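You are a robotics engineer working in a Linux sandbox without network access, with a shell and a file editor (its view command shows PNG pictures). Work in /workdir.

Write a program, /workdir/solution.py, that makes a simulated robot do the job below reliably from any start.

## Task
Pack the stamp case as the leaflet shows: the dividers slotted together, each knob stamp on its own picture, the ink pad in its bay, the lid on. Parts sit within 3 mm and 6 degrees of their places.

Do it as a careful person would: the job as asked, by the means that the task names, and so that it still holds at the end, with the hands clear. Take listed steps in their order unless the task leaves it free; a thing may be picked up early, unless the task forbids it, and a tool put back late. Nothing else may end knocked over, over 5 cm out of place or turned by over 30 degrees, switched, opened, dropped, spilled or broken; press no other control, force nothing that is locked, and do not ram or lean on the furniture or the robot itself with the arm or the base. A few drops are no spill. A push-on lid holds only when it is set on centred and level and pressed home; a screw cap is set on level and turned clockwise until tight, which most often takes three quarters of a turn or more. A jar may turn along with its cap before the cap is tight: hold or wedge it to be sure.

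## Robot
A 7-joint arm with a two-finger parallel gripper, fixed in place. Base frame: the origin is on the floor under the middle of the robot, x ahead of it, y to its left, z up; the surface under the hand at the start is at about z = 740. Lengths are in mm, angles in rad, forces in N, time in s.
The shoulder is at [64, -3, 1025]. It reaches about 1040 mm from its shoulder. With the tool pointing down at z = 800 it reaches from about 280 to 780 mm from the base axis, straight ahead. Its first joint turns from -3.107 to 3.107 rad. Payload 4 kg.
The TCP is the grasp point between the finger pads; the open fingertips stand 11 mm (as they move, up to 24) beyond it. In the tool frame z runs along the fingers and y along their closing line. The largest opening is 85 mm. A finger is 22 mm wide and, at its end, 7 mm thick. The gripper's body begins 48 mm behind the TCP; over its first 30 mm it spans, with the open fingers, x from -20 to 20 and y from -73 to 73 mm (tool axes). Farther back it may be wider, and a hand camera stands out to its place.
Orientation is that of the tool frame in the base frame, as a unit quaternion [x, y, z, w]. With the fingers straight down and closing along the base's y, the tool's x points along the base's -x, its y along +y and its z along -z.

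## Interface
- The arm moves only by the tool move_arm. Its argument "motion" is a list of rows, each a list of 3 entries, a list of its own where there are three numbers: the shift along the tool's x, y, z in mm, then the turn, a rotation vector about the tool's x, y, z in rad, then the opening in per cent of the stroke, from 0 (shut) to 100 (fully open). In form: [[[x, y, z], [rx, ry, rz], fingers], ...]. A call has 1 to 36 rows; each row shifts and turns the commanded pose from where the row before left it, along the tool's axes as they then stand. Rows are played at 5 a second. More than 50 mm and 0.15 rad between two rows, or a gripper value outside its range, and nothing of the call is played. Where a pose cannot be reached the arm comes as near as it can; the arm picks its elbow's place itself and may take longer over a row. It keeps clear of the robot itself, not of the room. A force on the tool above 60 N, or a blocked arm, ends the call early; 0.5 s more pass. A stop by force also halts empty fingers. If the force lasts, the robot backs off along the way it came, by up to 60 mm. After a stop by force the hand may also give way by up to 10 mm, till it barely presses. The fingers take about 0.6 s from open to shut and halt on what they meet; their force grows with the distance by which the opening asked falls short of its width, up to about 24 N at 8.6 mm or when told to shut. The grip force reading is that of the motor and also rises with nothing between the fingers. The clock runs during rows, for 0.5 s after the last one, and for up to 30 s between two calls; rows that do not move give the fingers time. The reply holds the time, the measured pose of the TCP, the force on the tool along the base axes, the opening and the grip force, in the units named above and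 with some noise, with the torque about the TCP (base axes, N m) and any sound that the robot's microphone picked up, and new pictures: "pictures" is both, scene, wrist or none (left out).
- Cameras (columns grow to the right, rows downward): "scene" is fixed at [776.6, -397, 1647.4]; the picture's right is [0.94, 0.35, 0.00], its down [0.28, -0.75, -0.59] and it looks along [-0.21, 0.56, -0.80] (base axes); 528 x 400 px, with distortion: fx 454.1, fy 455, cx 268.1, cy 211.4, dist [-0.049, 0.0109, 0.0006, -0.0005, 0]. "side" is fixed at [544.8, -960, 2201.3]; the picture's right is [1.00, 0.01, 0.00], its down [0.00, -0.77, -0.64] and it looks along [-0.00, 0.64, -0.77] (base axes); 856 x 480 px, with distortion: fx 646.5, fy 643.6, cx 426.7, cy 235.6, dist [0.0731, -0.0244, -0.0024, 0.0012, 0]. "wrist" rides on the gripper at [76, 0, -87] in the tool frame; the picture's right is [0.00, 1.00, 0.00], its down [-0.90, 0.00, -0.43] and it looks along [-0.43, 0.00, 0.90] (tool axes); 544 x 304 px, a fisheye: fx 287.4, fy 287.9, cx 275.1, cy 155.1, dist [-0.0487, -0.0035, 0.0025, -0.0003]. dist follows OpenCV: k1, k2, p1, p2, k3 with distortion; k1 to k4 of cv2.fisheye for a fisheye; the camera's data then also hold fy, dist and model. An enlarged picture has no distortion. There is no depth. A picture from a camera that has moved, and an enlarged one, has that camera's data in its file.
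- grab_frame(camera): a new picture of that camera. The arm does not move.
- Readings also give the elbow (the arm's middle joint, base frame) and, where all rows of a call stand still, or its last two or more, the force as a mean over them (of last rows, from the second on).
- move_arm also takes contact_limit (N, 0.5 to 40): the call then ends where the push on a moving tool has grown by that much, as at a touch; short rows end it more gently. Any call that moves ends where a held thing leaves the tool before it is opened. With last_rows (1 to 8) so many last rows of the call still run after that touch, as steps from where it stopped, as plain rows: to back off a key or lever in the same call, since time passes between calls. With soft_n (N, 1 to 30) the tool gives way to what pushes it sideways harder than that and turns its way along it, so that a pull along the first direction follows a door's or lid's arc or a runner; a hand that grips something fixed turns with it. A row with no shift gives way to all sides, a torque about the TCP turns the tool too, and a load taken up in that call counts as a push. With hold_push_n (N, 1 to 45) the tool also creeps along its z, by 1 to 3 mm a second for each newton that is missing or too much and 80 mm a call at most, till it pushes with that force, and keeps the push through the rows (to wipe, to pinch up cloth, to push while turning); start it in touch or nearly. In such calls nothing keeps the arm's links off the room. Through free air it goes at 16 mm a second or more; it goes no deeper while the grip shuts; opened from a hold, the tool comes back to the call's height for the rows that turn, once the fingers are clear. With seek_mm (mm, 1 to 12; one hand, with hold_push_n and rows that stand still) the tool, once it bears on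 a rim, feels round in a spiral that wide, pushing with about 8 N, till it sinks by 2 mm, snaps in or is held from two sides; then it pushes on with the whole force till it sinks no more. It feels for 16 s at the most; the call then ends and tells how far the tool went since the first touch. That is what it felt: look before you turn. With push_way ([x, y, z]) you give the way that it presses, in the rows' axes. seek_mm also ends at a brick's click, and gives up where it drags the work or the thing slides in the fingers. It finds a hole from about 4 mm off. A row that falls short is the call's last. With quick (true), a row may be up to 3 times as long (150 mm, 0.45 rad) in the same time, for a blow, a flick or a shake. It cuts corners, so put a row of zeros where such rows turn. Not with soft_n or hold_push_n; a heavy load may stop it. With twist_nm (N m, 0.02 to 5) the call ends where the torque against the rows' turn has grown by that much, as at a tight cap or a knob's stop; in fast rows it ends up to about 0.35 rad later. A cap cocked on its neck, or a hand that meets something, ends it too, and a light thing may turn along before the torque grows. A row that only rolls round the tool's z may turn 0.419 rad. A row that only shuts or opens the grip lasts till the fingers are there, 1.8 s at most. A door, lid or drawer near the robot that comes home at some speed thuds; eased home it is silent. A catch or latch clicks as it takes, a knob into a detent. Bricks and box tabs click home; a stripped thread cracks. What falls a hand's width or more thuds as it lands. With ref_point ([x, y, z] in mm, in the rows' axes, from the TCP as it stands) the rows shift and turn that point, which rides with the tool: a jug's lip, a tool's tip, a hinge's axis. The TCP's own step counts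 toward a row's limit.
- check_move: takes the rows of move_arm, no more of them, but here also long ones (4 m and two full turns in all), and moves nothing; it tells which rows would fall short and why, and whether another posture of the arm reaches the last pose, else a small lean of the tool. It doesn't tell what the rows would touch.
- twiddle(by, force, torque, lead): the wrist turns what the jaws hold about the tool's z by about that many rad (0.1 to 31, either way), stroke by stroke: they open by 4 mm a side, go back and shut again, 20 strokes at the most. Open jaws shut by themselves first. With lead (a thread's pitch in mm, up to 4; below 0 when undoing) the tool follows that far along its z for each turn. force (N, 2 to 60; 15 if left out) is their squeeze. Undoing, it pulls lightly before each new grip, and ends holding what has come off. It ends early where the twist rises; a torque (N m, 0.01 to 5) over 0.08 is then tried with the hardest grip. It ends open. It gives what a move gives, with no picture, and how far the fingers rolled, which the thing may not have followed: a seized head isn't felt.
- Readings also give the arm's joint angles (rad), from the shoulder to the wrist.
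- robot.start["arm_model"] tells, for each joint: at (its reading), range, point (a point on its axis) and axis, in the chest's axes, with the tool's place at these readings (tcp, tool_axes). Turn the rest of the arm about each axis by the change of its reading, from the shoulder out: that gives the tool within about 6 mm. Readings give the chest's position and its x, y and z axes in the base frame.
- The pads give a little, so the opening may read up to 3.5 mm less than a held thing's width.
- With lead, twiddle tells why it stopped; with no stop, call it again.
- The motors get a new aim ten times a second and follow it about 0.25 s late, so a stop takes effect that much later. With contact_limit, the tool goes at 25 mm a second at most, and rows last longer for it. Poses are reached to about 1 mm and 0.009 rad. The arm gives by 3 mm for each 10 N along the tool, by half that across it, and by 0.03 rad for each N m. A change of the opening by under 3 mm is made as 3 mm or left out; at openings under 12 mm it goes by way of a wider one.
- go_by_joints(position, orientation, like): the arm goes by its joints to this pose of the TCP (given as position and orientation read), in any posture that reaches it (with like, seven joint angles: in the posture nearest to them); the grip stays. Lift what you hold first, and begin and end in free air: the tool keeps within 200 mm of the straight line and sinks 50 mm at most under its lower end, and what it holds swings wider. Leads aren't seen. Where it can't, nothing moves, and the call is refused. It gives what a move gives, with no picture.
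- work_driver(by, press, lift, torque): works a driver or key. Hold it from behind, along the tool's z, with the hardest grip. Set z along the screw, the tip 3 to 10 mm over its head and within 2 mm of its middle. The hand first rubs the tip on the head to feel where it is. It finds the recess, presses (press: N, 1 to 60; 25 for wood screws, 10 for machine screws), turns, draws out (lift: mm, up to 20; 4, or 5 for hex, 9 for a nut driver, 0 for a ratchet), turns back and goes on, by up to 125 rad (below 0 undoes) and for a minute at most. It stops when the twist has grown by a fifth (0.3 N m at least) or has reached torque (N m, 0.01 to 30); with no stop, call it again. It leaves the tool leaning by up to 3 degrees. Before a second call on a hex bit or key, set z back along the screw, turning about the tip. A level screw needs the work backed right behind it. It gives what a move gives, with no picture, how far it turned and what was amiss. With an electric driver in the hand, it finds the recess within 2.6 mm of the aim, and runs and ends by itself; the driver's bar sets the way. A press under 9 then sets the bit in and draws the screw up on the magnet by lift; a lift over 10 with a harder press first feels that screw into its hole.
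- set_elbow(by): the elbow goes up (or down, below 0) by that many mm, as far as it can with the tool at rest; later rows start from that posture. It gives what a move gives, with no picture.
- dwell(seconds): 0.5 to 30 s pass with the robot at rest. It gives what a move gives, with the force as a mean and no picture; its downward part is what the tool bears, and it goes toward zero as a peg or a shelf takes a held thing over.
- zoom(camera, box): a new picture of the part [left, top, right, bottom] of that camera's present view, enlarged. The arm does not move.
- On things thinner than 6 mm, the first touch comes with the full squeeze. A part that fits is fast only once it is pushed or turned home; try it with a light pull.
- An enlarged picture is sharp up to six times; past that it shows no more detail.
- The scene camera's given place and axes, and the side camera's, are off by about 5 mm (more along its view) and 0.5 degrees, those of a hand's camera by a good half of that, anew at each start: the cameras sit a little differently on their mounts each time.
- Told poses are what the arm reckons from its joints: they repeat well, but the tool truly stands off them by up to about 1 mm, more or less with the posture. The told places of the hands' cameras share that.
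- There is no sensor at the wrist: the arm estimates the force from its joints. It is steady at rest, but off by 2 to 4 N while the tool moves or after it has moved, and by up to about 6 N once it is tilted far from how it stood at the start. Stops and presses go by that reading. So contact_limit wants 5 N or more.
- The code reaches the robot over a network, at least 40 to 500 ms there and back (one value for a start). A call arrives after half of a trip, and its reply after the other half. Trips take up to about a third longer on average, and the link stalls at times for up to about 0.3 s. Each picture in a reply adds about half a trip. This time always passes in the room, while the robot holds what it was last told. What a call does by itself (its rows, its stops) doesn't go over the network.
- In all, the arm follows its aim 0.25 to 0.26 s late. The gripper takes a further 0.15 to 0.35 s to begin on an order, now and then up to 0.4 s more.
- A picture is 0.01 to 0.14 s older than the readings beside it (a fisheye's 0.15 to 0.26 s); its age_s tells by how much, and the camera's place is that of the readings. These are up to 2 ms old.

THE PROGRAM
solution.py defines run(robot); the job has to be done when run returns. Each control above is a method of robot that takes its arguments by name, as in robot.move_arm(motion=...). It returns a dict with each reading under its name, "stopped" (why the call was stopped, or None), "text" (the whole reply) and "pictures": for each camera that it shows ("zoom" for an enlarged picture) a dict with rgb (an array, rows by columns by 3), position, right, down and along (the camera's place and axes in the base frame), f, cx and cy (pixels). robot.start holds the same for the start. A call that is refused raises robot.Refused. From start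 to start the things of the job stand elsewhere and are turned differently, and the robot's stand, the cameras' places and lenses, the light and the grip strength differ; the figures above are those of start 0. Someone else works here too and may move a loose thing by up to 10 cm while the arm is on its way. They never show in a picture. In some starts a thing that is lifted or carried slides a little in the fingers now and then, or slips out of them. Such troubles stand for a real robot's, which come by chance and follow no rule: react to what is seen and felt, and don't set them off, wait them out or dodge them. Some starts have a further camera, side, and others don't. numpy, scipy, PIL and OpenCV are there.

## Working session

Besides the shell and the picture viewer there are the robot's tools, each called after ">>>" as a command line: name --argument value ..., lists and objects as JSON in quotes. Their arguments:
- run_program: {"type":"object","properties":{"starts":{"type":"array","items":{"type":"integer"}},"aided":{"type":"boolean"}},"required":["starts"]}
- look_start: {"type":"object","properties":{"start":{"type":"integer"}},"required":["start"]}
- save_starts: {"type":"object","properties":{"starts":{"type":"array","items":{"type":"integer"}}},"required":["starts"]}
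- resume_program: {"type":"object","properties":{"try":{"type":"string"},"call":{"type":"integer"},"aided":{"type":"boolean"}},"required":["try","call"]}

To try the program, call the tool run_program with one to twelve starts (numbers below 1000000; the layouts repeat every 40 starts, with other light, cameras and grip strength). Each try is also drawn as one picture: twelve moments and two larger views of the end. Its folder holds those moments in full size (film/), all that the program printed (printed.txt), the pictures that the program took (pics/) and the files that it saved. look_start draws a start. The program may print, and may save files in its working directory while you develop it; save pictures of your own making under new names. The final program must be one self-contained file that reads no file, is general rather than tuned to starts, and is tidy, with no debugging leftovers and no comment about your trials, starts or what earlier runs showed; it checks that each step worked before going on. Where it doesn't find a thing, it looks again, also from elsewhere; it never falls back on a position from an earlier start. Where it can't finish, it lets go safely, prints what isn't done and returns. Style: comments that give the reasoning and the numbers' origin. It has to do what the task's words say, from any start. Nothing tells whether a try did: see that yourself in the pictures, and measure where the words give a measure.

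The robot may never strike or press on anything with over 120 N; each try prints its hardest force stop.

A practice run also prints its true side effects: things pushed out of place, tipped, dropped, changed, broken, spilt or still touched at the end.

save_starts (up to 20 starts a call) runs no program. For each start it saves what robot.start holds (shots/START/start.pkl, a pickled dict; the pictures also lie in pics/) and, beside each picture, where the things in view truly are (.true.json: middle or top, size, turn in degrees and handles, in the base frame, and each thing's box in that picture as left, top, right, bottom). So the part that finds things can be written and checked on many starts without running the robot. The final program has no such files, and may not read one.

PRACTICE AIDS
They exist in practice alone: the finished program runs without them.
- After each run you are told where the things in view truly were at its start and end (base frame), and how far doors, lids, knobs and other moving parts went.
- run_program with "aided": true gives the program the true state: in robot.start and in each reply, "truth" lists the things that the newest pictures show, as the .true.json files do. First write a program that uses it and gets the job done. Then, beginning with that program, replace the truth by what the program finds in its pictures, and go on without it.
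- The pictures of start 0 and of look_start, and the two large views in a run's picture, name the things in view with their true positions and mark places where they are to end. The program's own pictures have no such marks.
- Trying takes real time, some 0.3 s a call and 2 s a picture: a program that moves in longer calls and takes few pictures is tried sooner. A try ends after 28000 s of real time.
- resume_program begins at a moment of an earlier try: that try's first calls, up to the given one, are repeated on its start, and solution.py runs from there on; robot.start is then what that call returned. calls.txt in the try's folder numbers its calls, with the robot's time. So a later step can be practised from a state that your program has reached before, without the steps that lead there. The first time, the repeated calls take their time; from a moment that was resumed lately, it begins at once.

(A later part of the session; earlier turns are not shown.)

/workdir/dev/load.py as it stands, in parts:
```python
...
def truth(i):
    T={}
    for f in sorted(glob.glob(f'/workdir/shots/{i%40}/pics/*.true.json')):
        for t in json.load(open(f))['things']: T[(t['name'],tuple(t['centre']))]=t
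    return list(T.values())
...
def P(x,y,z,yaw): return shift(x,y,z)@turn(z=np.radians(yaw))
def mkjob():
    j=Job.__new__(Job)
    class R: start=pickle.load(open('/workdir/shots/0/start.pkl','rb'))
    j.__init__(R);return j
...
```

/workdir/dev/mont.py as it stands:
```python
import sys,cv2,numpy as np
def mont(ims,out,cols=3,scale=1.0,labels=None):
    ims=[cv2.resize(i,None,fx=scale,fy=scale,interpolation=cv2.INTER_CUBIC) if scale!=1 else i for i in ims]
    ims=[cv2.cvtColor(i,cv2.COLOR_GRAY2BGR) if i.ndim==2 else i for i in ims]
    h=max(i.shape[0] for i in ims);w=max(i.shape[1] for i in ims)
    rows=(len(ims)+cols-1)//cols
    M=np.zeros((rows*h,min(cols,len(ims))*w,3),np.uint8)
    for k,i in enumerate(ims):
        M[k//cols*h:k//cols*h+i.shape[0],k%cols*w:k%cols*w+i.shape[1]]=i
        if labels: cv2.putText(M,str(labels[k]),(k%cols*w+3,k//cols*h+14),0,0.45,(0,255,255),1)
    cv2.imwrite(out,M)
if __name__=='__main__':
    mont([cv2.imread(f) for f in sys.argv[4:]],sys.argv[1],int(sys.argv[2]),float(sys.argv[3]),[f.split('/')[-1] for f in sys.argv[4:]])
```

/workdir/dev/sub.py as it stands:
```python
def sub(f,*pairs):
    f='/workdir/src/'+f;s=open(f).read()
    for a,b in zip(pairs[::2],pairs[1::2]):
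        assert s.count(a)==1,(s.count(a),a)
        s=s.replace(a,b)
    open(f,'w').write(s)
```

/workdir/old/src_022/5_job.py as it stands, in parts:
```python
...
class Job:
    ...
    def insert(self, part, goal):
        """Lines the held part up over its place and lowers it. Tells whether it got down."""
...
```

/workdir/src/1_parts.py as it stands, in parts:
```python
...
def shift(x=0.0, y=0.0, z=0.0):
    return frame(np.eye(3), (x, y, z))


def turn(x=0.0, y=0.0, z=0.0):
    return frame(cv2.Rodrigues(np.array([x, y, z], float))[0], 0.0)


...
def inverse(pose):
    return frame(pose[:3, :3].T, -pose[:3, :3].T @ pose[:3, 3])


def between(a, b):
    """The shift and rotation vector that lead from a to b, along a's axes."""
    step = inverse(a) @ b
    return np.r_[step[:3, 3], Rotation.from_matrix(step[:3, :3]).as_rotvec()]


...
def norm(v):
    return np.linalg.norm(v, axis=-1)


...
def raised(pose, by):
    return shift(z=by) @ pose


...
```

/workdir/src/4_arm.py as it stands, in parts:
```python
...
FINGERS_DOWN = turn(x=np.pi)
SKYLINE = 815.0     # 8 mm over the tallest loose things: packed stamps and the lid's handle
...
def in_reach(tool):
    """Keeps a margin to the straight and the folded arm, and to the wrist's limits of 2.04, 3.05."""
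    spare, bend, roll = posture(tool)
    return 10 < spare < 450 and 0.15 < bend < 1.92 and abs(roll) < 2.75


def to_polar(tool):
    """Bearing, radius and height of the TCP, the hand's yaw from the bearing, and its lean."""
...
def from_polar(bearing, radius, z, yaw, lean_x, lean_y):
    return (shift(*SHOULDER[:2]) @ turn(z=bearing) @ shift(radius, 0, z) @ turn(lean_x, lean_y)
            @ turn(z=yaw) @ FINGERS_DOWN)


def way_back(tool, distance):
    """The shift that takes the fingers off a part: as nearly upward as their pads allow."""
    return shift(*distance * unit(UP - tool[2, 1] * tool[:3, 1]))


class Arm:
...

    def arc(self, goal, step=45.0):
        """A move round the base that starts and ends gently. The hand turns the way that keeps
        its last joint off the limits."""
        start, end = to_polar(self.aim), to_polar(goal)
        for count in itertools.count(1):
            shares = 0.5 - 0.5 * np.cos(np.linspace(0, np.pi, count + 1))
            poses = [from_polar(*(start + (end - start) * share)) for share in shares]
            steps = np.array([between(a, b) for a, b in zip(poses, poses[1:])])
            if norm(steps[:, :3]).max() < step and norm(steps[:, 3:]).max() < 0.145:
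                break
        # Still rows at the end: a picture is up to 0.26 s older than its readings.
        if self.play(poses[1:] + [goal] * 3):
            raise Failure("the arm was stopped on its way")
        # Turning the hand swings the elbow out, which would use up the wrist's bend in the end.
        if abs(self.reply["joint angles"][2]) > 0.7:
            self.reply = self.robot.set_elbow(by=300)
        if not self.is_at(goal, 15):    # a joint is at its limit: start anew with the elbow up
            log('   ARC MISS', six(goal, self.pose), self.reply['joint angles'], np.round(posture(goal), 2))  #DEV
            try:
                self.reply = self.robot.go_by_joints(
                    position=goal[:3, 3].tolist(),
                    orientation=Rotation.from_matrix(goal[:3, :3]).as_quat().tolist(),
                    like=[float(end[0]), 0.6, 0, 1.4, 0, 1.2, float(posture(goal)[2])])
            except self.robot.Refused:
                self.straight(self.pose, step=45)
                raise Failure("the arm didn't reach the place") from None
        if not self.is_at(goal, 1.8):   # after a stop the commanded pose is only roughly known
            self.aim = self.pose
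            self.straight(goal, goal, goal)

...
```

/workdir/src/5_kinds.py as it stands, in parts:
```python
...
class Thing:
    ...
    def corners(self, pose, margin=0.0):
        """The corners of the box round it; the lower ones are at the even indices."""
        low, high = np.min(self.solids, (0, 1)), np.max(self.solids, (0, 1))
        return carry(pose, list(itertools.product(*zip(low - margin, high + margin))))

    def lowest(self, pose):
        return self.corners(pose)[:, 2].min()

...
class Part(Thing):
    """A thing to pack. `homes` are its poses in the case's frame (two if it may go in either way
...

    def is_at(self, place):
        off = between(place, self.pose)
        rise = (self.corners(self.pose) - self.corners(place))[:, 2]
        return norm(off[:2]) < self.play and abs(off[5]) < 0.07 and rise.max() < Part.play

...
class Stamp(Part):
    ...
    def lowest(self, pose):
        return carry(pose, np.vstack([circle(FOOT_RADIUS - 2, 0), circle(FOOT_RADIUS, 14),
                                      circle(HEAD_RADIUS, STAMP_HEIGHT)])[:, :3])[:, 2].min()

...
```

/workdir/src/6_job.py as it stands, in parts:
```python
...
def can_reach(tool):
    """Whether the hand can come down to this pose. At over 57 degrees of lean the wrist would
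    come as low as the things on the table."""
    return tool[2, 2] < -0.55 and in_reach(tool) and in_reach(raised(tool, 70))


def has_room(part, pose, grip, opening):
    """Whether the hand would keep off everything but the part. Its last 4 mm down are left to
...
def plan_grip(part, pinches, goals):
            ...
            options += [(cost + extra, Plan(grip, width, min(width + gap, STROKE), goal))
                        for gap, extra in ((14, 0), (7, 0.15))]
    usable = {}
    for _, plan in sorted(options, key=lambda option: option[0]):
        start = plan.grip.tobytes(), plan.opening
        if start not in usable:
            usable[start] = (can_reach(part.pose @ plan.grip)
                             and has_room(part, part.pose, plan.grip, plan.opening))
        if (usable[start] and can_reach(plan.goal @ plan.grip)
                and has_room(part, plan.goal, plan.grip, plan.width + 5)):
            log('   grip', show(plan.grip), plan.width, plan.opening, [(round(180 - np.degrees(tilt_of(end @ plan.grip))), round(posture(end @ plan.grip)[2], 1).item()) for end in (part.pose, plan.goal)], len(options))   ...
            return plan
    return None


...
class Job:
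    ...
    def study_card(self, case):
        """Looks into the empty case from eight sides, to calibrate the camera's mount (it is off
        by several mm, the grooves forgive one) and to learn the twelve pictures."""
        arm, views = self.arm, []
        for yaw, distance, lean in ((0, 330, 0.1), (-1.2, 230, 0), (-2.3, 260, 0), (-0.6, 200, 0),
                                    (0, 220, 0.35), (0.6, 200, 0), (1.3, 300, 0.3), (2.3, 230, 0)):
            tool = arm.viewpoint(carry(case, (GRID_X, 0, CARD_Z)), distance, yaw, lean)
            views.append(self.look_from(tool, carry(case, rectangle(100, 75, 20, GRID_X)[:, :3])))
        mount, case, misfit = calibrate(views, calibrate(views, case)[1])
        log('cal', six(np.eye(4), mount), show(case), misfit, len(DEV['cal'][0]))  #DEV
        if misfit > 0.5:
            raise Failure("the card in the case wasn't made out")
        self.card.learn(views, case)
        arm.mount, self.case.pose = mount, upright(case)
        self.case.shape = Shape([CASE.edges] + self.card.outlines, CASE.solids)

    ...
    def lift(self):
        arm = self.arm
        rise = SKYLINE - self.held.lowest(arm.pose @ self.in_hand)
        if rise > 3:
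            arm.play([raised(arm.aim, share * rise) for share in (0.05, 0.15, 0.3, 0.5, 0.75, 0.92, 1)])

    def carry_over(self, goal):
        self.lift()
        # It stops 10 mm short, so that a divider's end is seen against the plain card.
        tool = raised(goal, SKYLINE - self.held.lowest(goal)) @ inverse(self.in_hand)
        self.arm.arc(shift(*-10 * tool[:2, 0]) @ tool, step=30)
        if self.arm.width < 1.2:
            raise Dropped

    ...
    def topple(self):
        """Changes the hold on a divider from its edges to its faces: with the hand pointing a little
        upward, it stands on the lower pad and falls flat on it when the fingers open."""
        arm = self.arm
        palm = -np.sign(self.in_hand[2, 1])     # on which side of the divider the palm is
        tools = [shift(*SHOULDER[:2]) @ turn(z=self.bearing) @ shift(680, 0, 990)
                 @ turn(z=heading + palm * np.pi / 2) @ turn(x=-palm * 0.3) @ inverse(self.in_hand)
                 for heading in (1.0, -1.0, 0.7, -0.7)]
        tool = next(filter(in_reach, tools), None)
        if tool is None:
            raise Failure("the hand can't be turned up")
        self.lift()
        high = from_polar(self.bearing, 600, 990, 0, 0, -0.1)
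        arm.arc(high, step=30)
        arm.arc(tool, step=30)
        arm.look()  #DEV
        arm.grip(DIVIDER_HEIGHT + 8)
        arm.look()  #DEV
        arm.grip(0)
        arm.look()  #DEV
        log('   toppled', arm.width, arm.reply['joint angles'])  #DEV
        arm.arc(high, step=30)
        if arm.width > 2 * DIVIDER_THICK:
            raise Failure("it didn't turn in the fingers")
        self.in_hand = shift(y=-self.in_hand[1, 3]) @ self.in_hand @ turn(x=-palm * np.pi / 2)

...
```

View /workdir/runs/026_start11/film.png

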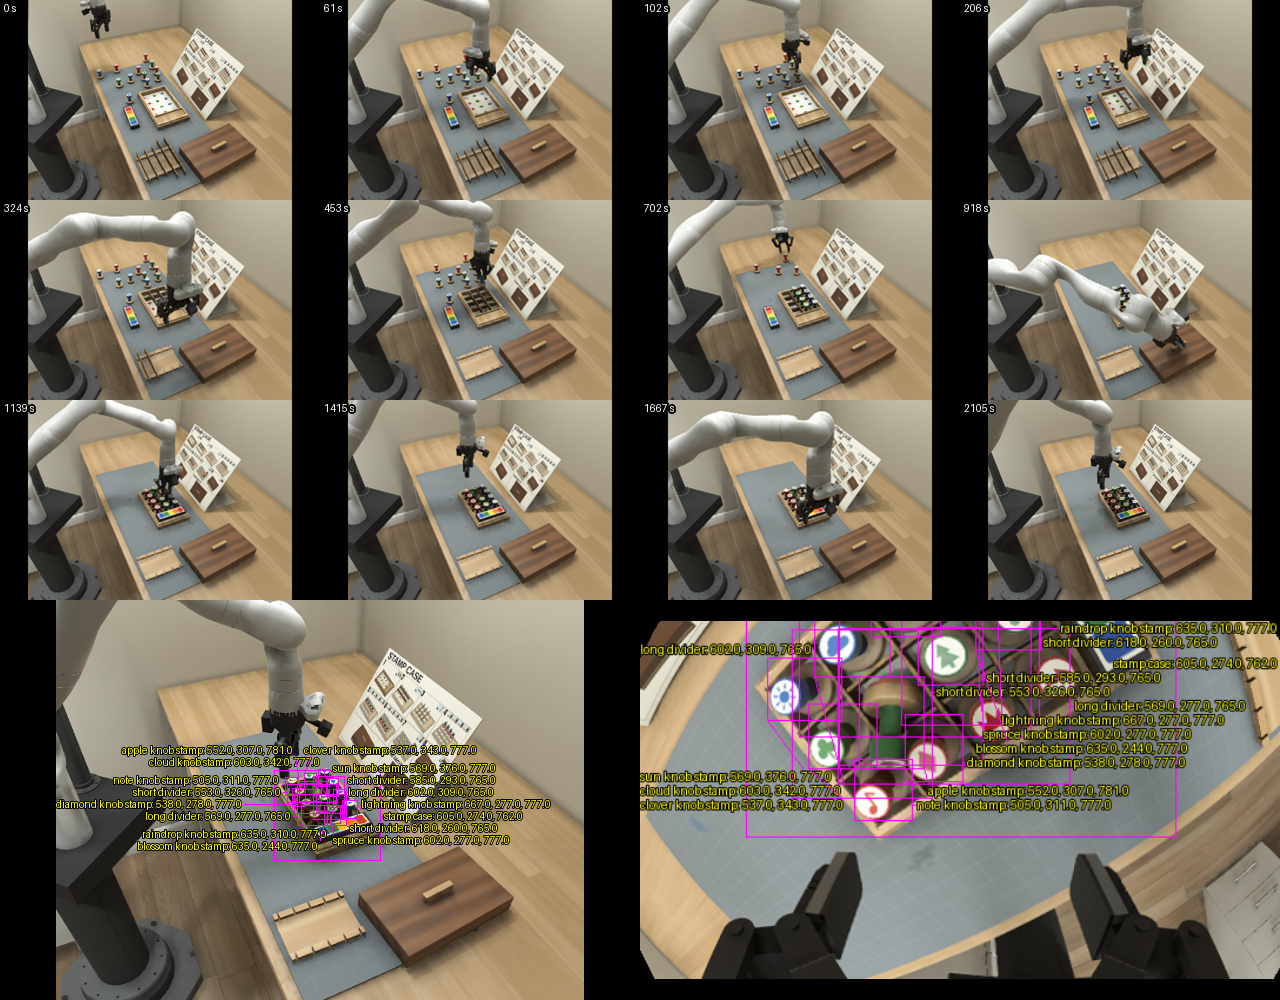

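```bash
cd /workdir && cat > /tmp/a.py <<'E'
exec(open('/workdir/dev/load.py').read())
j=mkjob();lid=j.lid
for a,b,g in ((P(908.7,83,815,49.5),P(605,272,815,135),shift(-10.9,0,65.5)),(P(862,144,815,30.8),P(616,326,815,127),shift(-6.9,0,66.7))):
  for lean in (0.7,-0.7,0.42,-0.42):
    grip=g@FINGERS_DOWN@turn(y=lean)
    if not in_reach(a@grip): continue
    s,e=to_polar(a@grip),to_polar(b@grip)
    print(lean,[round(lid.lowest(from_polar(*(s+(e-s)*k))@inverse(grip))) for k in np.linspace(0,1,9)])
E
python3 /tmp/a.py; cat src/2_vision.py | sed -n 1,330p
```

```text
0.7 [815, 808, 803, 800, 800, 800, 803, 808, 815]
0.7 [815, 805, 798, 795, 795, 795, 798, 805, 815]
0.42 [815, 809, 805, 803, 803, 803, 805, 809, 815]
# ---------------------------------------------------------------------------- pictures

def fingertip(opening):
    """How far the fingertips stand beyond the TCP: the fingers swing forward as they shut."""
    return 22.0 - 11.0 * (opening / 85.0) ** 2.5


def gripper_solids(opening):
    """Pads, finger backs, links and body as boxes in the tool frame."""
    tip, gap = fingertip(opening), opening / 2
    solids = [block(20, 40, -80, -48), block(40, 40, -150, -70)]
    for side in (-1, 1):
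        solids += [block(12, 4, tip - 40, tip + 1, y=side * (gap + 3.7)),
                   block(8, 7, tip - 60, tip - 3, y=side * (gap + 7)),
                   block(18, 23, -60, tip - 42, y=side * (0.8 * gap + 25))]
    return solids


def hidden(points, eye, solids):
    """Which points have one of the boxes between them and the eye (all in one frame)."""
    blocked = np.zeros(len(points), bool)
    way = eye - points + 1e-9
    for low, high in solids:
        # Boxes are shrunk a little, so that they don't hide their own edges.
        a, b = (low + 0.1 - points) / way, (high - 0.1 - points) / way
        enter, leave = np.minimum(a, b).max(1), np.maximum(a, b).min(1)
        blocked |= (enter < leave) & (leave > 0) & (enter < 1)
    return blocked


def camera_pose(picture):
    axes = np.column_stack([picture[key] for key in ("right", "down", "along")])
    return frame(Rotation.from_matrix(axes).as_matrix(), picture["position"])


class View:
    """An enlarged (so undistorted) picture, with the hand's place when it was taken."""

    def __init__(self, picture, mount, tool, opening):
        self.rgb = np.asarray(picture["rgb"], np.float32)
        self.size = np.array(self.rgb.shape[1::-1])
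        self.f = picture["f"]
        self.centre = np.array([picture["cx"], picture["cy"]])
        self.told = camera_pose(picture)
        self.tool = tool
        self.screens = [(tool, gripper_solids(opening))]
        self.remount(mount)

    def remount(self, mount):
        """Corrects the camera's told place by the error of its mount."""
        self.pose = self.told @ mount
        self.eye = self.pose[:3, 3]

    def project(self, points):
        local = (points - self.eye) @ self.pose[:3, :3]
        return self.centre + self.f * local[..., :2] / np.maximum(local[..., 2:], 1.0)

    def rays(self, pixels):
        flat = (np.asarray(pixels, float) - self.centre) / self.f
        return unit(np.concatenate([flat, np.ones_like(flat[..., :1])], -1) @ self.pose[:3, :3].T)

    def on_level(self, pixels, z):
        rays = self.rays(pixels)
        return self.eye + rays * (z - self.eye[2]) / np.minimum(rays[..., 2:], -0.05)

    def sample(self, pixels):
        pixels = np.asarray(pixels, np.float32)
        return cv2.remap(self.rgb, pixels[..., 0], pixels[..., 1], cv2.INTER_LINEAR,
                         borderMode=cv2.BORDER_REPLICATE)

    def colours(self, points):
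        return self.sample(self.project(points)[None])[0]

    def sees(self, points):
        """Which points are in the picture, and not behind the gripper or what it holds."""
        pixels = self.project(points)
        seen = ((pixels > 3) & (pixels < self.size - 4)).all(1)
        for pose, solids in self.screens:
            seen &= ~hidden(carry(inverse(pose), points), carry(inverse(pose), self.eye), solids)
        return seen

    def flat(self, pose, half, step):
        """The xy plane of a pose, seen square on: columns run along x and rows along y."""
        count = int(round(half / step))
        plane = (inverse(self.pose) @ pose @ shift(-count * step, -count * step))[:3, [0, 1, 3]]
        lens = np.array([[self.f, 0, self.centre[0]], [0, self.f, self.centre[1]], [0, 0, 1]])
        return cv2.warpPerspective(
            self.rgb, lens @ plane @ np.diag([step, step, 1.0]), (2 * count + 1,) * 2,
            flags=cv2.INTER_LINEAR | cv2.WARP_INVERSE_MAP)


# ---------------------------------------------------------------------------- edge fitting

EDGE_FLOOR = 0.025      # least change of colour per pixel, as a share of brightness: above grain


class EdgeScan:
    """How strongly the picture changes across each visible edge point of a shape."""

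    def __init__(self, view, shape, pose, reach):
        seen = view.sees(carry(pose, shape.points))
        seen &= ~hidden(shape.points, carry(inverse(pose), view.eye), shape.solids)
        self.index = np.flatnonzero(seen)
        if not seen.any():
            return
        local, way, bright = np.split(shape.edges[seen], [3, 6], axis=1)
        pixels = view.project(carry(pose, local))
        along = unit(view.project(carry(pose, local + 0.1 * way)) - pixels)
        left = along[:, ::-1] * [1, -1]
        # Pixels by which each point moves across its edge for each of the pose's six changes.
        self.slope = np.column_stack([
            ((view.project(carry(pose @ nudge(change), local)) - pixels) * left).sum(1) / 1e-4
            for change in np.eye(6) * 1e-4])
        self.scale = view.f / np.median(carry(inverse(view.pose) @ pose, local)[:, 2])
        count = int(2 * max(reach * self.scale, 2.0)) + 5
        self.offsets = np.arange(-count, count + 1) * 0.5
        across = pixels[:, None] + self.offsets[:, None] * left[:, None]
        colour = np.mean([view.sample(across + k * along[:, None]) for k in (-1.5, -.5, .5, 1.5)], 0)
        change = 2 * ndimage.gaussian_filter1d(colour, 1.4, axis=1, order=1, mode="nearest")
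        self.change = norm(change) * ((bright == 0) | (change.sum(2) > 0))
        self.strength = self.change / (norm(colour) + 40)

    def nearest(self, reach):
        """For each point, the offset in pixels to the likeliest edge; NaN where there is none."""
        before, here, after = self.change[:, :-2], self.change[:, 1:-1], self.change[:, 2:]
        strength, offsets = self.strength[:, 1:-1], self.offsets[1:-1]
        merit = ((here >= before) & (here > after) & (strength > EDGE_FLOOR)) * np.sqrt(strength)
        merit = merit * np.exp(-(offsets / max(reach * self.scale, 2.0)) ** 2)
        best = np.arange(len(merit)), merit.argmax(1)
        bend = np.minimum(before[best] - 2 * here[best] + after[best], -1e-6)
        summit = offsets[best[1]] + 0.25 * (before[best] - after[best]) / bend
        return np.where(merit[best] > 0, summit, np.nan)


def scan_edges(views, shape, pose, reach):
    scans = [EdgeScan(view, shape, pose, reach) for view in views]
    return [scan for scan in scans if len(scan.index)]


def slide_to_edges(views, shape, pose, reach, lengthwise=1.0):
    """Tries all shifts and turns in the shape's plane up to `reach` (along its x, up to the share
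    `lengthwise` of that). Parallel edges would trap a fit that only went downhill."""
    steps = np.linspace(-reach, reach, 2 * int(min(reach / 0.5, 12)) + 1)
    lever = max(norm(shape.points[:, :2]).max(), 40.0)
    tries = np.array([(lengthwise * x, y, 0, 0, 0, a / lever)
                      for x in steps for y in steps for a in steps[::2] * 0.7], np.float32)
    merit = -1e-3 * norm(tries)
    for scan in scan_edges(views, shape, pose, 2 * reach):
        worth = ndimage.gaussian_filter1d(np.minimum(scan.strength, 0.1), 0.6 * scan.scale, axis=1)
        for slope, row in zip(scan.slope, worth):
            merit += np.interp(tries @ slope, scan.offsets, row)
    return pose @ nudge(tries[merit.argmax()])


# How far a fit may stray from its first guess: x, y, z and the turns about them.
LEVEL = np.array([10, 10, 2, 0.002, 0.002, 0.1])
FREE = np.array([10, 10, 10, 0.2, 0.2, 0.2])


def fit(views, shape, guess, freedom=FREE, reach=1.5):
    """Moves a shape until its edges lie on those in the pictures.

    Returns the pose and the share of its visible edge points that have found an edge.
    """
    pose, share = guess, 0.0
    for narrowing in (1.0, 0.7, 0.5, 0.35, 0.35):
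        scans = scan_edges(views, shape, pose, reach)
        if sum(len(scan.index) for scan in scans) < min(0.15 * len(shape.points), 50):
            return pose, 0.0
        slope = np.vstack([scan.slope for scan in scans])
        offset = np.concatenate([scan.nearest(reach * narrowing) for scan in scans])
        offset = np.nan_to_num(offset, nan=1e3)
        slack = np.concatenate([np.full(len(scan.index), max(0.6, 0.5 * reach * narrowing
                                                             * scan.scale)) for scan in scans])
        step, strayed = np.zeros(6), between(guess, pose)
        for _ in range(6):
            # Points on one edge err together, so about ten of them count as one measurement.
            weight = 0.1 / slack ** 2 / (1 + ((offset - slope @ step) / slack) ** 2 / 2) ** 2
            step = np.linalg.solve((slope.T * weight) @ slope + np.diag(freedom ** -2.0),
                                   (slope.T * weight) @ offset - strayed / freedom ** 2)
        pose = pose @ nudge(step)
        share = np.mean(np.abs(offset - slope @ step) < 1.5 * slack)
    return pose, share


# ---------------------------------------------------------------------------- searching

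def straight_directions(view, z):
    """The commonest directions of straight edges on a level, as yaws within a quarter turn."""
    grey = np.uint8(view.rgb.mean(2))
    lines = cv2.createLineSegmentDetector().detect(grey)[0]
    if lines is None:
        return []
    ends = view.on_level(lines.reshape(-1, 2, 2), z)
    way = (ends[:, 1] - ends[:, 0])[view.sees(ends.mean(1))]
    fourfold, weight = 4 * np.arctan2(way[:, 1], way[:, 0]), np.clip(norm(way) - 15, 0, 150)
    yaws = []
    while len(yaws) < 6 and weight.sum() > 40:
        close = np.abs(wrap(fourfold[:, None] - fourfold)) < 0.1
        group = close[(close @ weight).argmax()]
        yaws.append(np.angle(np.sum((weight * np.exp(1j * fourfold))[group])) / 4)
        weight = weight * ~group
    return yaws


def search_outline(view, shape, foot_z, height):
    """Rough poses, the best first, at which the shape's edges at that height match the picture."""
    step = 1.5
    edges = shape.edges[np.abs(shape.points[:, 2] - height) < 2]
    corners = view.on_level(view.size * np.array([(0, 0), (1, 0), (0, .7), (1, .7)]), foot_z)
    middle = view.on_level(view.size * [0.5, 0.4], foot_z + height)
    count = int(min(norm(corners - middle).max(), 480) / step)
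    cells = np.round(edges[:, :2] / step).astype(int)
    span = np.abs(cells).max(0)
    stencils = np.zeros((2, 2 * span[1] + 1, 2 * span[0] + 1), np.float32)
    np.add.at(stencils, (np.int_(np.abs(edges[:, 3]) > 0.5), *(cells + span).T[::-1]), 1)
    found = []
    for yaw in straight_directions(view, foot_z + height):
        plane = shift(*middle) @ turn(z=yaw)
        image = np.log(cv2.GaussianBlur(view.flat(plane, count * step, step), (0, 0), 0.7) + 20)
        dx, dy = (norm(cv2.Sobel(image, -1, *order)) / 8 for order in ((1, 0), (0, 1)))
        maps = [cv2.blur(cv2.dilate(np.clip((a - 2 * b) / 0.08, 0, 1), np.ones((3, 3))), (3, 3))
                for a, b in ((dx, dy), (dy, dx))]
        for quarter in range(4):
            merit = sum(cv2.filter2D(maps[(k + quarter) % 2], -1,
                                     np.rot90(stencils[k], -quarter).copy(),
                                     borderType=cv2.BORDER_CONSTANT) for k in (0, 1))
            _, best, _, spot = cv2.minMaxLoc(merit)
            found.append((best / len(edges), plane @ shift(*(np.array(spot) - count) * step, -height)
                          @ turn(z=quarter * np.pi / 2)))
    return sorted(found, key=lambda item: -item[0])


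def search(views, shape, height, check=None):
    """Poses, the best first, at which the pictures show the shape standing level on the mat.

    `check(view, pose)` may turn a match down (None) or put it the right way round.
    """
    rough = sorted(((merit, view, pose) for view in views
                    for merit, pose in search_outline(view, shape, MAT_Z, height)[:4]),
                   key=lambda item: -item[0])
    found = []
    for merit, view, pose in rough[:16]:
        pose, share = fit([view], shape, slide_to_edges([view], shape, pose, 3), LEVEL, reach=2.5)
        pose = check(view, pose) if check else pose
        if merit * share > 0.3 and pose is not None:
            found.append((merit * share, pose))
    return distinct(found)


def distinct(found, count=3, gap=6.0):
    """The best few of some (merit, pose) pairs, as poses that differ by more than `gap` mm."""
    poses = []
    for _, pose in sorted(found, key=lambda item: -item[0]):
        if all(np.linalg.norm((pose - other) * [25, 0, 25, 1]) > gap for other in poses):
            poses.append(pose)
        if len(poses) == count:
            break
    return poses


def purity(colours):
    """For red, green and blue: the log of that channel over the stronger of the other two."""
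    logs = np.log(colours + 6.0)
    return logs - np.maximum(np.roll(logs, 1, -1), np.roll(logs, 2, -1))


def check_pad(view, pose):
    """The pad has blue ink at one end, green beside it and red at the other end."""
    for way_round in (pose, pose @ HALF_TURN):
        inks = carry(way_round, [(k * INK_PITCH, 0, PAD_HEIGHT) for k in (2, -1, -2)])
        if np.diag(purity(view.colours(inks))).min() > 0.1:
            return way_round
    return None


def check_lid(view, pose):
    """The lid is plain reddish wood, darker than its handle; the case has the same outline."""
    spots = carry(pose, [(0, 0, HANDLE_TOP)] + [(x, y, LID_HEIGHT) for x in range(-100, 101, 25)
                                               for y in (-55, -30, 30, 55)])
    seen, colours = view.sees(spots), view.colours(spots)
    if not seen[0] or seen.sum() < 10:
        return None
    top = colours[seen][1:]
    darker = np.median(top[:, 1]) < 0.9 * colours[0, 1]
    return pose if darker and np.percentile(purity(top)[:, 0], 20) > 0.1 else None


def check_case(view, pose):
    """The card in the case is paler, in blue above all, than the wood of the bay."""
    card = carry(pose, CELLS + [14, 14, 0])
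    bay = carry(pose, [(BAY_X, y, BAY_Z) for y in range(-50, 51, 10)])
    blue = [np.median(c[:, 2] / (c[:, 0] + 1)) for c in map(view.colours, (card, bay))]
    return pose if blue[0] > 1.12 * blue[1] else None


# ---------------------------------------------------------------------------- the card

INK_STEP, INK_HALF = 0.15, 15.0     # a printed picture is under 28 mm wide


def card_ink(view, case, cell):
    """Where a cell of the card is printed (a mask), or None if it isn't all in sight."""
    around = CELLS[cell] + circle(13, 0, 12)[:, :3]
    if (not view.sees(carry(case, around)).all()
            or hidden(around, carry(inverse(case), view.eye), CASE.solids).any()):
        return None
    image = cv2.GaussianBlur(view.flat(case @ shift(*CELLS[cell]), INK_HALF, INK_STEP), (0, 0), 1)
    image = image / np.percentile(image, 70, axis=(0, 1))
    channel = CELL_CHANNEL[cell]
    tint = image[..., channel] - np.delete(image, channel, 2).max(2)
    count, labels, stats, centres = cv2.connectedComponentsWithStats(
        np.uint8(tint > 0.5 * np.percentile(tint, 93)))
    border = np.r_[0, labels[[0, -1]].ravel(), labels[:, [0, -1]].ravel()]
    mask = ~np.isin(labels, border)
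    return mask if 0.06 < mask.mean() < 0.5 and tint[mask].mean() > 0.06 else None


def centre_on_card(view, case):
    """Shifts a rough pose of the case by up to 20 mm, until the blue and the green pictures lie in
    their cells. (The red row is left out, since the wood is reddish too.)"""
    ink = cv2.GaussianBlur(np.clip(purity(view.flat(case, 130, 1.0)), 0, 0.3), (0, 0), 4)
    merit = sum(ink[y:y + 41, x:x + 41, channel]
                for (x, y, _), channel in zip(np.int_(INK_CENTRES + 110.5), CELL_CHANNEL[:8]))
    return case @ shift(*np.array(cv2.minMaxLoc(merit)[3]) - 20)


def calibrate(views, case):
    """The error of the camera's mount and the case's pose, from the card seen from many sides.
    Also returns the mean misfit in mm."""
```

```bash
cd /workdir && sed -n 330,520p src/2_vision.py; grep -h ' cal ' runs/02[3-6]*/log.txt
```

```text
    Also returns the mean misfit in mm."""
    sightings = []
    for view in views:
        rough = centre_on_card(view, case)
        for cell in range(len(CELLS)):
            mask = card_ink(view, rough, cell)
            if mask is not None:
                row, column = np.array(ndimage.center_of_mass(mask)) * INK_STEP - INK_HALF
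                pixel = view.project(carry(rough, CELLS[cell] + [column, row, 0]))
                sightings.append((view, cell, pixel))

    def misfit(x):
        for view in views:
            view.remount(nudge(x[:6]))
        centres = carry(case @ nudge(x[6:]), INK_CENTRES)
        errors = [(view.project(centres[cell]) - pixel) * norm(centres[cell] - view.eye) / view.f
                  for view, cell, pixel in sightings]
        # The mount is off by some 3 mm and 0.005 rad; a sighting by some 0.3 mm.
        return np.concatenate(errors + [0.3 * x[:3] / 3, 0.3 * x[3:6] / 0.005])

    x = least_squares(misfit, np.zeros(12), loss="soft_l1", f_scale=0.3, x_scale="jac").x
    errors = norm(misfit(x)[:-6].reshape(-1, 2))
    DEV['cal'] = (sightings, misfit(x)[:-6].reshape(-1, 2))  #DEV
    return nudge(x[:6]), case @ nudge(x[6:]), errors.mean() if len(errors) > 50 else np.inf


def outline(coverage, spacing=3.0):
    """Edge points round a printed picture, about its middle, with the paper on their left."""
    edges = []
    rise = np.dstack([cv2.Sobel(coverage, -1, *order, ksize=5) for order in ((1, 0), (0, 1))]) / 128
    for contour in cv2.findContours(np.uint8(coverage > 0.5), cv2.RETR_LIST,
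                                    cv2.CHAIN_APPROX_NONE)[0]:
        for column, row in contour[::int(spacing / INK_STEP), 0]:
            inward = rise[row, column]
            back = (coverage[row, column] - 0.5) * inward / max(inward @ inward, 0.01)
            x, y = (np.array([column, row]) - back) * INK_STEP - INK_HALF
            edges.append([x, y, 0, *unit(np.array([-inward[1], inward[0]])), 0, 1])
    return np.array(edges)


def moved(edges, offset):
    return edges + np.r_[offset, 0, 0, 0, 0]


class Card:
    """The twelve pictures as read from the case's floor, to be matched with the stamps' tops."""

    STAMP_SCALE = 0.735     # a stamp's picture over the card's

    def __init__(self):
        self.outlines, self.spectra, self.white = [], [], np.ones(3)

    def learn(self, views, case):
        self.outlines, self.spectra = [], []
        for cell in range(len(CELLS)):
            masks = [m for m in (card_ink(view, case, cell) for view in views) if m is not None]
            if not masks:
                raise Failure(f"the card's {CELL_NAMES[cell]} wasn't seen")
            coverage = cv2.GaussianBlur(np.float32(np.mean(masks, 0)), (0, 0), 1.5)
            self.outlines.append(moved(outline(coverage), CELLS[cell]))
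            self.spectra.append(self.spectrum(coverage))
        paper = np.vstack([view.colours(carry(case, CELLS[4:7] + [PITCH / 2, 0, 0]))
                           for view in views])
        self.white = np.median(paper / paper.mean(1, keepdims=True), 0)

    @staticmethod
    def spectrum(ink):
        """Rings of the picture, transformed so that one product compares all turns at once."""
        middle = INK_HALF / INK_STEP
        rings = cv2.warpPolar(cv2.GaussianBlur(ink, (0, 0), 1.5), (45, 360), (middle, middle),
                              0.93 * middle, cv2.INTER_LINEAR)
        area = np.arange(45) + 0.5
        rings = (rings - np.average(rings.mean(0), weights=area)) * np.sqrt(area)
        return np.fft.rfft(rings / (np.linalg.norm(rings) + 1e-9), axis=0)

    def match(self, view, stamp):
        """How the stamp's picture correlates with each cell's, at each degree of turn."""
        scale = self.STAMP_SCALE
        image = view.flat(stamp @ shift(z=STAMP_HEIGHT), INK_HALF * scale, INK_STEP * scale)
        # Glare takes the ink's colour away and shadows fake its darkness, so both count.
        spectrum = 0.6 * self.spectrum(-paleness(image, self.white)) + 0.4 * self.spectrum(-image.min(2))
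        return np.array([np.fft.irfft((spectrum * own.conj()).sum(1)) for own in self.spectra])


# ---------------------------------------------------------------------------- the stamps

def spot_stamps(views, white):
    """Standing stamps in distant pictures: (middle of the top, colour channel) for each."""
    z, half = TABLE_Z + STAMP_HEIGHT + 5, 420
    ring = circle(DISC_RADIUS, 0, 24)[:, :2]
    sightings = []
    for view in views:
        plane = shift(*view.on_level(view.size / 2, z))
        image = view.flat(plane, half, 1.0) / np.float32(white)
        pale = np.log(cv2.GaussianBlur(image.min(2), (0, 0), 0.8) + 20)
        dx, dy = cv2.Sobel(pale, -1, 1, 0) / 8, cv2.Sobel(pale, -1, 0, 1) / 8
        merit = np.zeros_like(pale)
        for x, y in ring:       # a white disc gets darker outward all round its rim
            fall = np.clip(-(dx * x + dy * y) / DISC_RADIUS / 0.08, -1, 1)
            merit += np.roll(fall, (-round(y), -round(x)), (0, 1)) / len(ring)
        for row, column in np.argwhere((merit > 0.6) & (merit == ndimage.maximum_filter(merit, 15))):
            top = carry(plane, [column - half, row - half, 0])
            knob = top + np.vstack([circle(r, depth, 16)[:, :3] for r, depth in
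                                    ((2, 0), (5, 0), (11.6, 0), (12, -6), (6, -25))])
            votes = (purity(view.colours(knob) / white) > [0.45, 0.15, 0.2]).sum(0)
            if view.sees(top[None])[0]:
                sightings.append((top, votes))
    stamps = []
    while sightings:
        # Only what truly is at a stamp's height falls on the same spot from two places.
        same = [norm(top - sightings[0][0]) < 9 for top, _ in sightings]
        tops, votes = zip(*itertools.compress(sightings, same))
        if len(tops) > 1 and np.max(votes) > 8:
            stamps.append((np.mean(tops, 0), int(np.sum(votes, 0).argmax())))
        sightings = [item for item, taken in zip(sightings, same) if not taken]
    return stamps


def paleness(image, white):
    """1 for white or grey and near 0 for a strong colour, in light and in shadow alike."""
    image = image / np.float32(white) + 5
    return image.min(-1) / image.max(-1)


def top_of(stamp):
    return carry(stamp, STAMP_HEIGHT * UP)


def find_discs(view):
    """Stamp poses for the white ellipses in a close picture; each could lean either of two ways."""
    image = cv2.GaussianBlur(view.rgb, (0, 0), 1.2).min(2)
    # Between the fingers a disc is dim, but it is always brighter than the ring round it.
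    nearby, brightest = ndimage.maximum_filter(image, 7), np.percentile(image, 99.7)
    found = []
    for mask in ([image > share * nearby for share in (0.7, 0.8, 0.88)]
                 + [image > share * brightest for share in (0.6, 0.4)]):
        for contour in cv2.findContours(np.uint8(mask), cv2.RETR_LIST, cv2.CHAIN_APPROX_NONE)[0]:
            if len(contour) < 60:
                continue
            rays = view.rays(contour[:, 0])
            facing = shift(*view.eye) @ turn(*swing(UP, -unit(rays.mean(0))))
            local = rays @ facing[:3, :3]
            flat = np.float32(-1000 * local[:, :2] / local[:, 2:])
            middle, (narrow, wide), degrees = cv2.fitEllipse(flat)
            axes = turn(z=np.radians(degrees))
            radii = norm((flat - middle) @ axes[:2, :2] / [narrow / 2 + 1e-6, wide / 2 + 1e-6])
            if not radii.std() < 0.025 or narrow <= 0.3 * wide:
                continue
            top = facing @ shift(*np.array([*middle, -1000]) * 2 * DISC_RADIUS / wide) @ axes
            if top[2, 3] > TABLE_Z and all(norm(top[:3, 3] - top_of(other)) > 5 for other in found):
                found += [top @ turn(y=side * np.arccos(narrow / wide)) @ shift(z=-STAMP_HEIGHT)
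                          for side in (-1, 1)]
    return found


def fit_top(view, shape, stamp, freedom=FREE, reach=0.6):
    """Fits a stamp by its disc. It is turned about the disc, so that a tilt doesn't shift it."""
    lowered = Shape([moved(shape.edges, -STAMP_HEIGHT * UP)])
    top, share = fit([view], lowered, stamp @ shift(z=STAMP_HEIGHT), freedom, reach)
    return top @ shift(z=-STAMP_HEIGHT), share


def read_stamps(view, card, expected=None):
    """The stamps whose pictures can be read in a close picture, as {cell: pose}.

    `expected` is a (cell, pose); right there, that stamp's picture may be dim or glaring.
    """
    found, poses = {}, find_discs(view)
    if expected:
        poses += [slide_to_edges([view], DISC, expected[1] @ shift(z=z), 5) for z in (0, -5)]
    for pose in poses:
        for reach in (1.2, 0.5):
            pose, share = fit_top(view, DISC, pose, reach=reach)
        likeness = card.match(view, pose)
        cell, degrees = np.unravel_index(likeness.argmax(), likeness.shape)
        awaited = expected and cell == expected[0] and apart(pose, expected[1]) < 10
        if share < 0.6 or likeness.max() < (0.35 if awaited else 0.78):
            continue
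        # Of the two ways that an ellipse may lean, the right one has the foot's rim under it.
        footed = fit_top(view, FOOT, pose, np.array([.1, .1, .1, .05, .05, .001]), reach=2.0)[1]
        merit, pose = likeness.max() + share + footed, pose @ turn(z=np.radians(degrees))
        if merit > found.get(cell, (0, None))[0]:
            found[cell] = merit, pose
    for cell, (merit, pose) in found.items(): log('      disc', CELL_NAMES[cell], merit, show(pose))  #DEV
    return {cell: pose for cell, (_, pose) in found.items()}


c49 v21 cal [1.1 0.8 -4.8 | 3 -6 -0] [587.5 357.7 747.5 | yaw -45.5 tilt 0.1] 0.2 96
c48 v21 cal [2.0 -4.7 -4.4 | -2 -7 1] [578.2 366.5 746.2 | yaw -44.5 tilt 0.2] 0.27 96
c47 v21 cal [4.6 -1.2 1.6 | -5 -5 -1] [461.5 413.9 746.5 | yaw -46.7 tilt 0.1] 0.19 96
c46 v21 cal [0.1 1.8 -0.1 | 0 2 -3] [604.2 271.6 747.7 | yaw -45.0 tilt 0.2] 0.27 96
c47 v21 cal [0.1 -0.5 -6.5 | -0 -0 3] [604.3 271.9 746.6 | yaw -45.6 tilt 0.1] 0.25 96
c47 v21 cal [-0.4 -0.5 2.7 | -1 7 0] [616.9 371.6 748.2 | yaw 123.1 tilt 0.2] 0.17 96
c46 v21 cal [2.2 -1.8 -6.4 | 4 4 1] [604.4 272.2 747.8 | yaw -45.2 tilt 0.1] 0.23 96
c49 v21 cal [3.1 -2.1 1.6 | -7 3 1] [630.8 320.2 745.9 | yaw -44.8 tilt 0.4] 0.56 95
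c96 v43 cal [3.4 0.4 0.5 | 1 2 6] [630.5 320.2 747.4 | yaw -45.1 tilt 0.1] 0.41 95
c46 v21 cal [4.4 1.0 -0.1 | -4 -2 6] [617.7 332.6 746.6 | yaw -45.3 tilt 0.1] 0.22 95
c47 v21 cal [3.0 -1.6 2.0 | 1 -2 -3] [534.4 342.9 748.1 | yaw -45.0 tilt 0.2] 0.21 96
c47 v21 cal [0.1 -2.5 -3.2 | 7 4 1] [671.0 -186.7 747.1 | yaw -90.1 tilt 0.1] 0.22 96
c46 v21 cal [2.3 0.9 -1.9 | 3 7 4] [576.3 233.1 745.9 | yaw -44.6 tilt 0.1] 0.24 96
c49 v21 cal [-1.6 -0.1 -3.7 | 2 -0 -1] [615.1 325.9 748.9 | yaw 127.0 tilt 0.3] 0.42 96
c46 v21 cal [2.6 -0.2 -1.7 | -5 1 -1] [639.2 374.8 747.2 | yaw -45.0 tilt 0.2] 0.17 96
c51 v21 cal [0.1 -1.0 3.9 | 2 3 4] [621.4 270.9 746.7 | yaw 44.3 tilt 0.1] 0.14 95
c47 v21 cal [4.7 -1.9 -0.8 | 2 -4 -0] [630.8 379.8 748.8 | yaw -45.3 tilt 0.2] 0.25 96
c48 v21 cal [-0.2 1.3 -9.1 | 3 2 -2] [604.4 272.0 749.5 | yaw -45.4 tilt 0.3] 0.28 96
c47 v21 cal [-2.0 -0.3 -3.4 | 1 1 -3] [615.2 326.0 748.3 | yaw 127.1 tilt 0.2] 0.43 96
```

```bash
cd /workdir && ls runs/026_start47 runs/026_start47/film; ls runs/026_start47/pics | head -5; du -sh runs; df -h . | tail -1; cat dev/slips.py
```

```text
runs/026_start47:
calls.txt
film
film.png
keep.pkl
log.txt
pics
printed.txt
solution.py
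views.pkl

runs/026_start47/film:
00_0s.png
01_26s.png
02_72s.png
03_101s.png
04_172s.png
05_239s.png
06_302s.png
07_420s.png
08_526s.png
09_651s.png
10_900s.png
11_988s.png
000_scene.json
000_scene.png
000_side.json
000_side.png
000_wrist.json
3.1G	runs
/dev/vda        252G  4.7G   77G   6% /
import sys,re,glob
for f in sorted(sum((glob.glob(f'/workdir/runs/{a}*/log.txt') for a in sys.argv[1:]),[])):
    for l in open(f):
        m=re.search(r'(in hand|OFF).*\[(.*)\|(.*)\]',l)
        if m:
            a=[abs(float(x)) for x in (m[2]+m[3]).split()]
            if max(a[:3])>1.6 or max(a[3:])>35: print(f[14:25],l.strip())
```

```bash
cd /workdir && python3 dev/slips.py 023 025 026 | grep 'in hand' | cut -c1-120
```

```text
023_start6/ c95 v41    in hand long divider 2.6 [-1.8 0.5 0.1 | -0 0 -5]
023_start6/ c500 v149    in hand lid 70.1 [1.8 1.6 2.9 | 32 -10 6]
025_start11 c635 v217    in hand lid 14.1 [8.6 -0.2 -0.2 | 1 7 -11]
025_start11 c707 v224    in hand lid 14.1 [7.1 -1.2 -0.1 | -0 -2 -7]
025_start11 c768 v231    in hand lid 14.1 [-2.6 -0.7 -0.0 | 2 -0 -5]
025_start12 c453 v151    in hand note stamp 24.4 [0.9 -2.3 -0.5 | -41 -30 35]
025_start12 c499 v163    in hand crown stamp 24.4 [2.5 -1.9 -0.2 | -21 -56 -35]
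025_start12 c582 v200    in hand ink pad 42.0 [-0.6 -0.4 -1.7 | 3 -0 -3]
025_start13 c391 v133    in hand apple stamp 24.8 [-0.3 0.1 -0.1 | 0 -3 56]
025_start13 c433 v145    in hand blossom stamp 24.5 [-1.9 -1.2 -0.5 | -4 9 1]
025_start17 c105 v45    in hand long divider 2.3 [0.1 0.2 1.7 | -5 -61 -0]
025_start17 c611 v216    in hand lid 69.9 [1.4 -6.0 0.7 | 15 -8 -4]
025_start17 c637 v218    in hand lid 69.9 [-2.1 1.8 2.0 | -12 58 6]
025_start20 c120 v50    in hand long divider 2.3 [-0.4 -0.3 -1.7 | 0 41 -7]
026_start47 c312 v107    in hand raindrop stamp 24.8 [-0.0 -0.1 -1.2 | 1 1 70]
```

```bash
cd /workdir && python3 - <<'E'
import sys;sys.path.insert(0,'dev')
from sub import sub
sub('4_arm.py','''def way_back(tool, distance):''','''def along_arc(start, goal, shares, loaded):
    """Poses on a way round the base. The hand turns the way that keeps its last joint off the
    limits. If it is loaded its lean turns along with it, so that the load stays level."""
    ends, poses = np.array([to_polar(start), to_polar(goal)]), []
    for share in shares:
        *place, yaw = (1 - share, share) @ ends[:, :4]
        leans = [turn(z=loaded * (yaw - end[3]))[:2, :2] @ end[4:] for end in ends]
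        poses.append(from_polar(*place, yaw, *np.dot((1 - share, share), leans)))
    return poses


def way_back(tool, distance):''',
'''    def arc(self, goal, step=45.0):
        """A move round the base that starts and ends gently. The hand turns the way that keeps
        its last joint off the limits."""
        start, end = to_polar(self.aim), to_polar(goal)
        for count in itertools.count(1):
            shares = 0.5 - 0.5 * np.cos(np.linspace(0, np.pi, count + 1))
            poses = [from_polar(*(start + (end - start) * share)) for share in shares]
            steps = np.array([between(a, b) for a, b in zip(poses, poses[1:])])
            if norm(steps[:, :3]).max() < step and norm(steps[:, 3:]).max() < 0.145:
                break
''','''    def arc(self, goal):
        """A move round the base that starts and ends gently, and is slower with a load."""
        loaded = self.opening == 0
        for count in itertools.count(2):
            poses = along_arc(self.aim, goal, 0.5 - 0.5 * np.cos(np.linspace(0, np.pi, count)), loaded)
            steps = np.array([between(a, b) for a, b in zip(poses, poses[1:])])
            if norm(steps[:, :3]).max() < (30 if loaded else 45) and norm(steps[:, 3:]).max() < 0.145:
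                break
''',
'''like=[float(end[0]), 0.6''','''like=[float(to_polar(goal)[0]), 0.6''')
sub('6_job.py','''        if (usable[start] and can_reach(plan.goal @ plan.grip)
                and has_room(part, plan.goal, plan.grip, plan.width + 5)):
''','''        tools = [raised(pose @ plan.grip, 70) for pose in (part.pose, plan.goal)]
        if (usable[start] and can_reach(plan.goal @ plan.grip)
                and all(map(in_reach, along_arc(*tools, (0.25, 0.5, 0.75), loaded=True)))
                and has_room(part, plan.goal, plan.grip, plan.width + 5)):
''','''        rise = SKYLINE - self.held.lowest(arm.pose @ self.in_hand)
''','''        rise = self.held.rise(arm.pose @ self.in_hand)
''','''raised(goal, SKYLINE - self.held.lowest(goal))''','''raised(goal, self.held.rise(goal))''',
'''@ tool, step=30)
        if self.arm''','''@ tool)
        if self.arm''','''        arm.arc(high, step=30)
        arm.arc(tool, step=30)
''','''        arm.arc(high)
        arm.arc(tool)
''','''        arm.arc(high, step=30)
''','''        arm.arc(high)
''','''        if misfit > 0.5:
''','''        if misfit > 0.9:    # the arm's own error, which changes with its posture, gives up to 0.6
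''')
sub('5_kinds.py','''    def is_at(self, place):
''','''    def rise(self, pose):
        """How far it has to be lifted to clear everything, even if it tips by 0.12 rad in the hand."""
        return SKYLINE + 0.12 * np.max(self.solids, (0, 1))[0] - self.lowest(pose)

    def is_at(self, place):
''','''        rise = (self.corners(self.pose) - self.corners(place))[:, 2]
        return norm(off[:2]) < self.play and abs(off[5]) < 0.07 and rise.max() < Part.play''','''        proud = (self.corners(self.pose) - self.corners(place))[:, 2].max()
        return norm(off[:2]) < self.play and abs(off[5]) < 0.07 and proud < Part.play''')
E
grep -n 'step=30' src/*.py; cat > /tmp/a.py <<'E'
exec(open('/workdir/dev/load.py').read())
for t in truth(11): print({k:v for k,v in t.items() if k!='box'})
E
python3 /tmp/a.py | cut -c1-220
```

```text
{'name': 'stamp case', 'centre': [605.0, 272.0, 762.0], 'size': [264.0, 164.0, 31.0], 'yaw': -45.0, 'tilt': 0, 'foot_top_z': [747.0, 778.0]}
{'name': 'long divider', 'centre': [727.0, -16.0, 764.0], 'size': [186.0, 2.0, 26.0], 'yaw': -45.0, 'tilt': 0, 'foot_top_z': [751.0, 777.0]}
{'name': 'long divider', 'centre': [750.0, 8.0, 764.0], 'size': [186.0, 2.0, 26.0], 'yaw': -45.0, 'tilt': 0, 'foot_top_z': [751.0, 777.0]}
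{'name': 'short divider', 'centre': [657.0, -86.0, 764.0], 'size': [140.0, 3.0, 26.0], 'yaw': -45.0, 'tilt': 0, 'foot_top_z': [751.0, 777.0]}
{'name': 'short divider', 'centre': [680.0, -62.0, 764.0], 'size': [140.0, 3.0, 26.0], 'yaw': -45.0, 'tilt': 0, 'foot_top_z': [751.0, 777.0]}
{'name': 'short divider', 'centre': [704.0, -39.0, 764.0], 'size': [140.0, 3.0, 26.0], 'yaw': -45.0, 'tilt': 0, 'foot_top_z': [751.0, 777.0]}
{'name': 'sun knob stamp', 'centre': [181.0, 392.0, 772.0], 'size': [40.0, 40.0, 51.0], 'yaw': -138.0, 'tilt': 0, 'foot_top_z': [747.0, 798.0]}
{'name': 'cloud knob stamp', 'centre': [437.0, 253.0, 772.0], 'size': [40.0, 40.0, 51.0], 'yaw': -177.0, 'tilt': 0, 'foot_top_z': [747.0, 798.0]}
{'name': 'raindrop knob stamp', 'centre': [366.0, 414.0, 772.0], 'size': [40.0, 40.0, 51.0], 'yaw': -134.0, 'tilt': 0, 'foot_top_z': [747.0, 798.0]}
{'name': 'lightning knob stamp', 'centre': [470.0, 408.0, 772.0], 'size': [40.0, 40.0, 51.0], 'yaw': -20.0, 'tilt': 0, 'foot_top_z': [747.0, 798.0]}
{'name': 'clover knob stamp', 'centre': [431.0, 460.0, 772.0], 'size': [40.0, 40.0, 51.0], 'yaw': -23.0, 'tilt': 0, 'foot_top_z': [747.0, 798.0]}
{'name': 'apple knob stamp', 'centre': [506.0, 480.0, 772.0], 'size': [40.0, 40.0, 51.0], 'yaw': -169.0, 'tilt': 0, 'foot_top_z': [747.0, 798.0]}
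{'name': 'spruce knob stamp', 'centre': [325.0, 354.0, 772.0], 'size': [40.0, 40.0, 51.0], 'yaw': -64.0, 'tilt': 0, 'foot_top_z': [747.0, 798.0]}
{'name': 'blossom knob stamp', 'centre': [426.0, 589.0, 772.0], 'size': [40.0, 40.0, 51.0], 'yaw': -54.0, 'tilt': 0, 'foot_top_z': [747.0, 798.0]}
{'name': 'note knob stamp', 'centre': [356.0, 655.0, 769.0], 'size': [40.0, 40.0, 51.0], 'yaw': -42.0, 'tilt': 14, 'foot_top_z': [739.0, 799.0]}
{'name': 'diamond knob stamp', 'centre': [373.0, 505.0, 772.0], 'size': [40.0, 40.0, 51.0], 'yaw': 11.0, 'tilt': 0, 'foot_top_z': [747.0, 798.0]}
```

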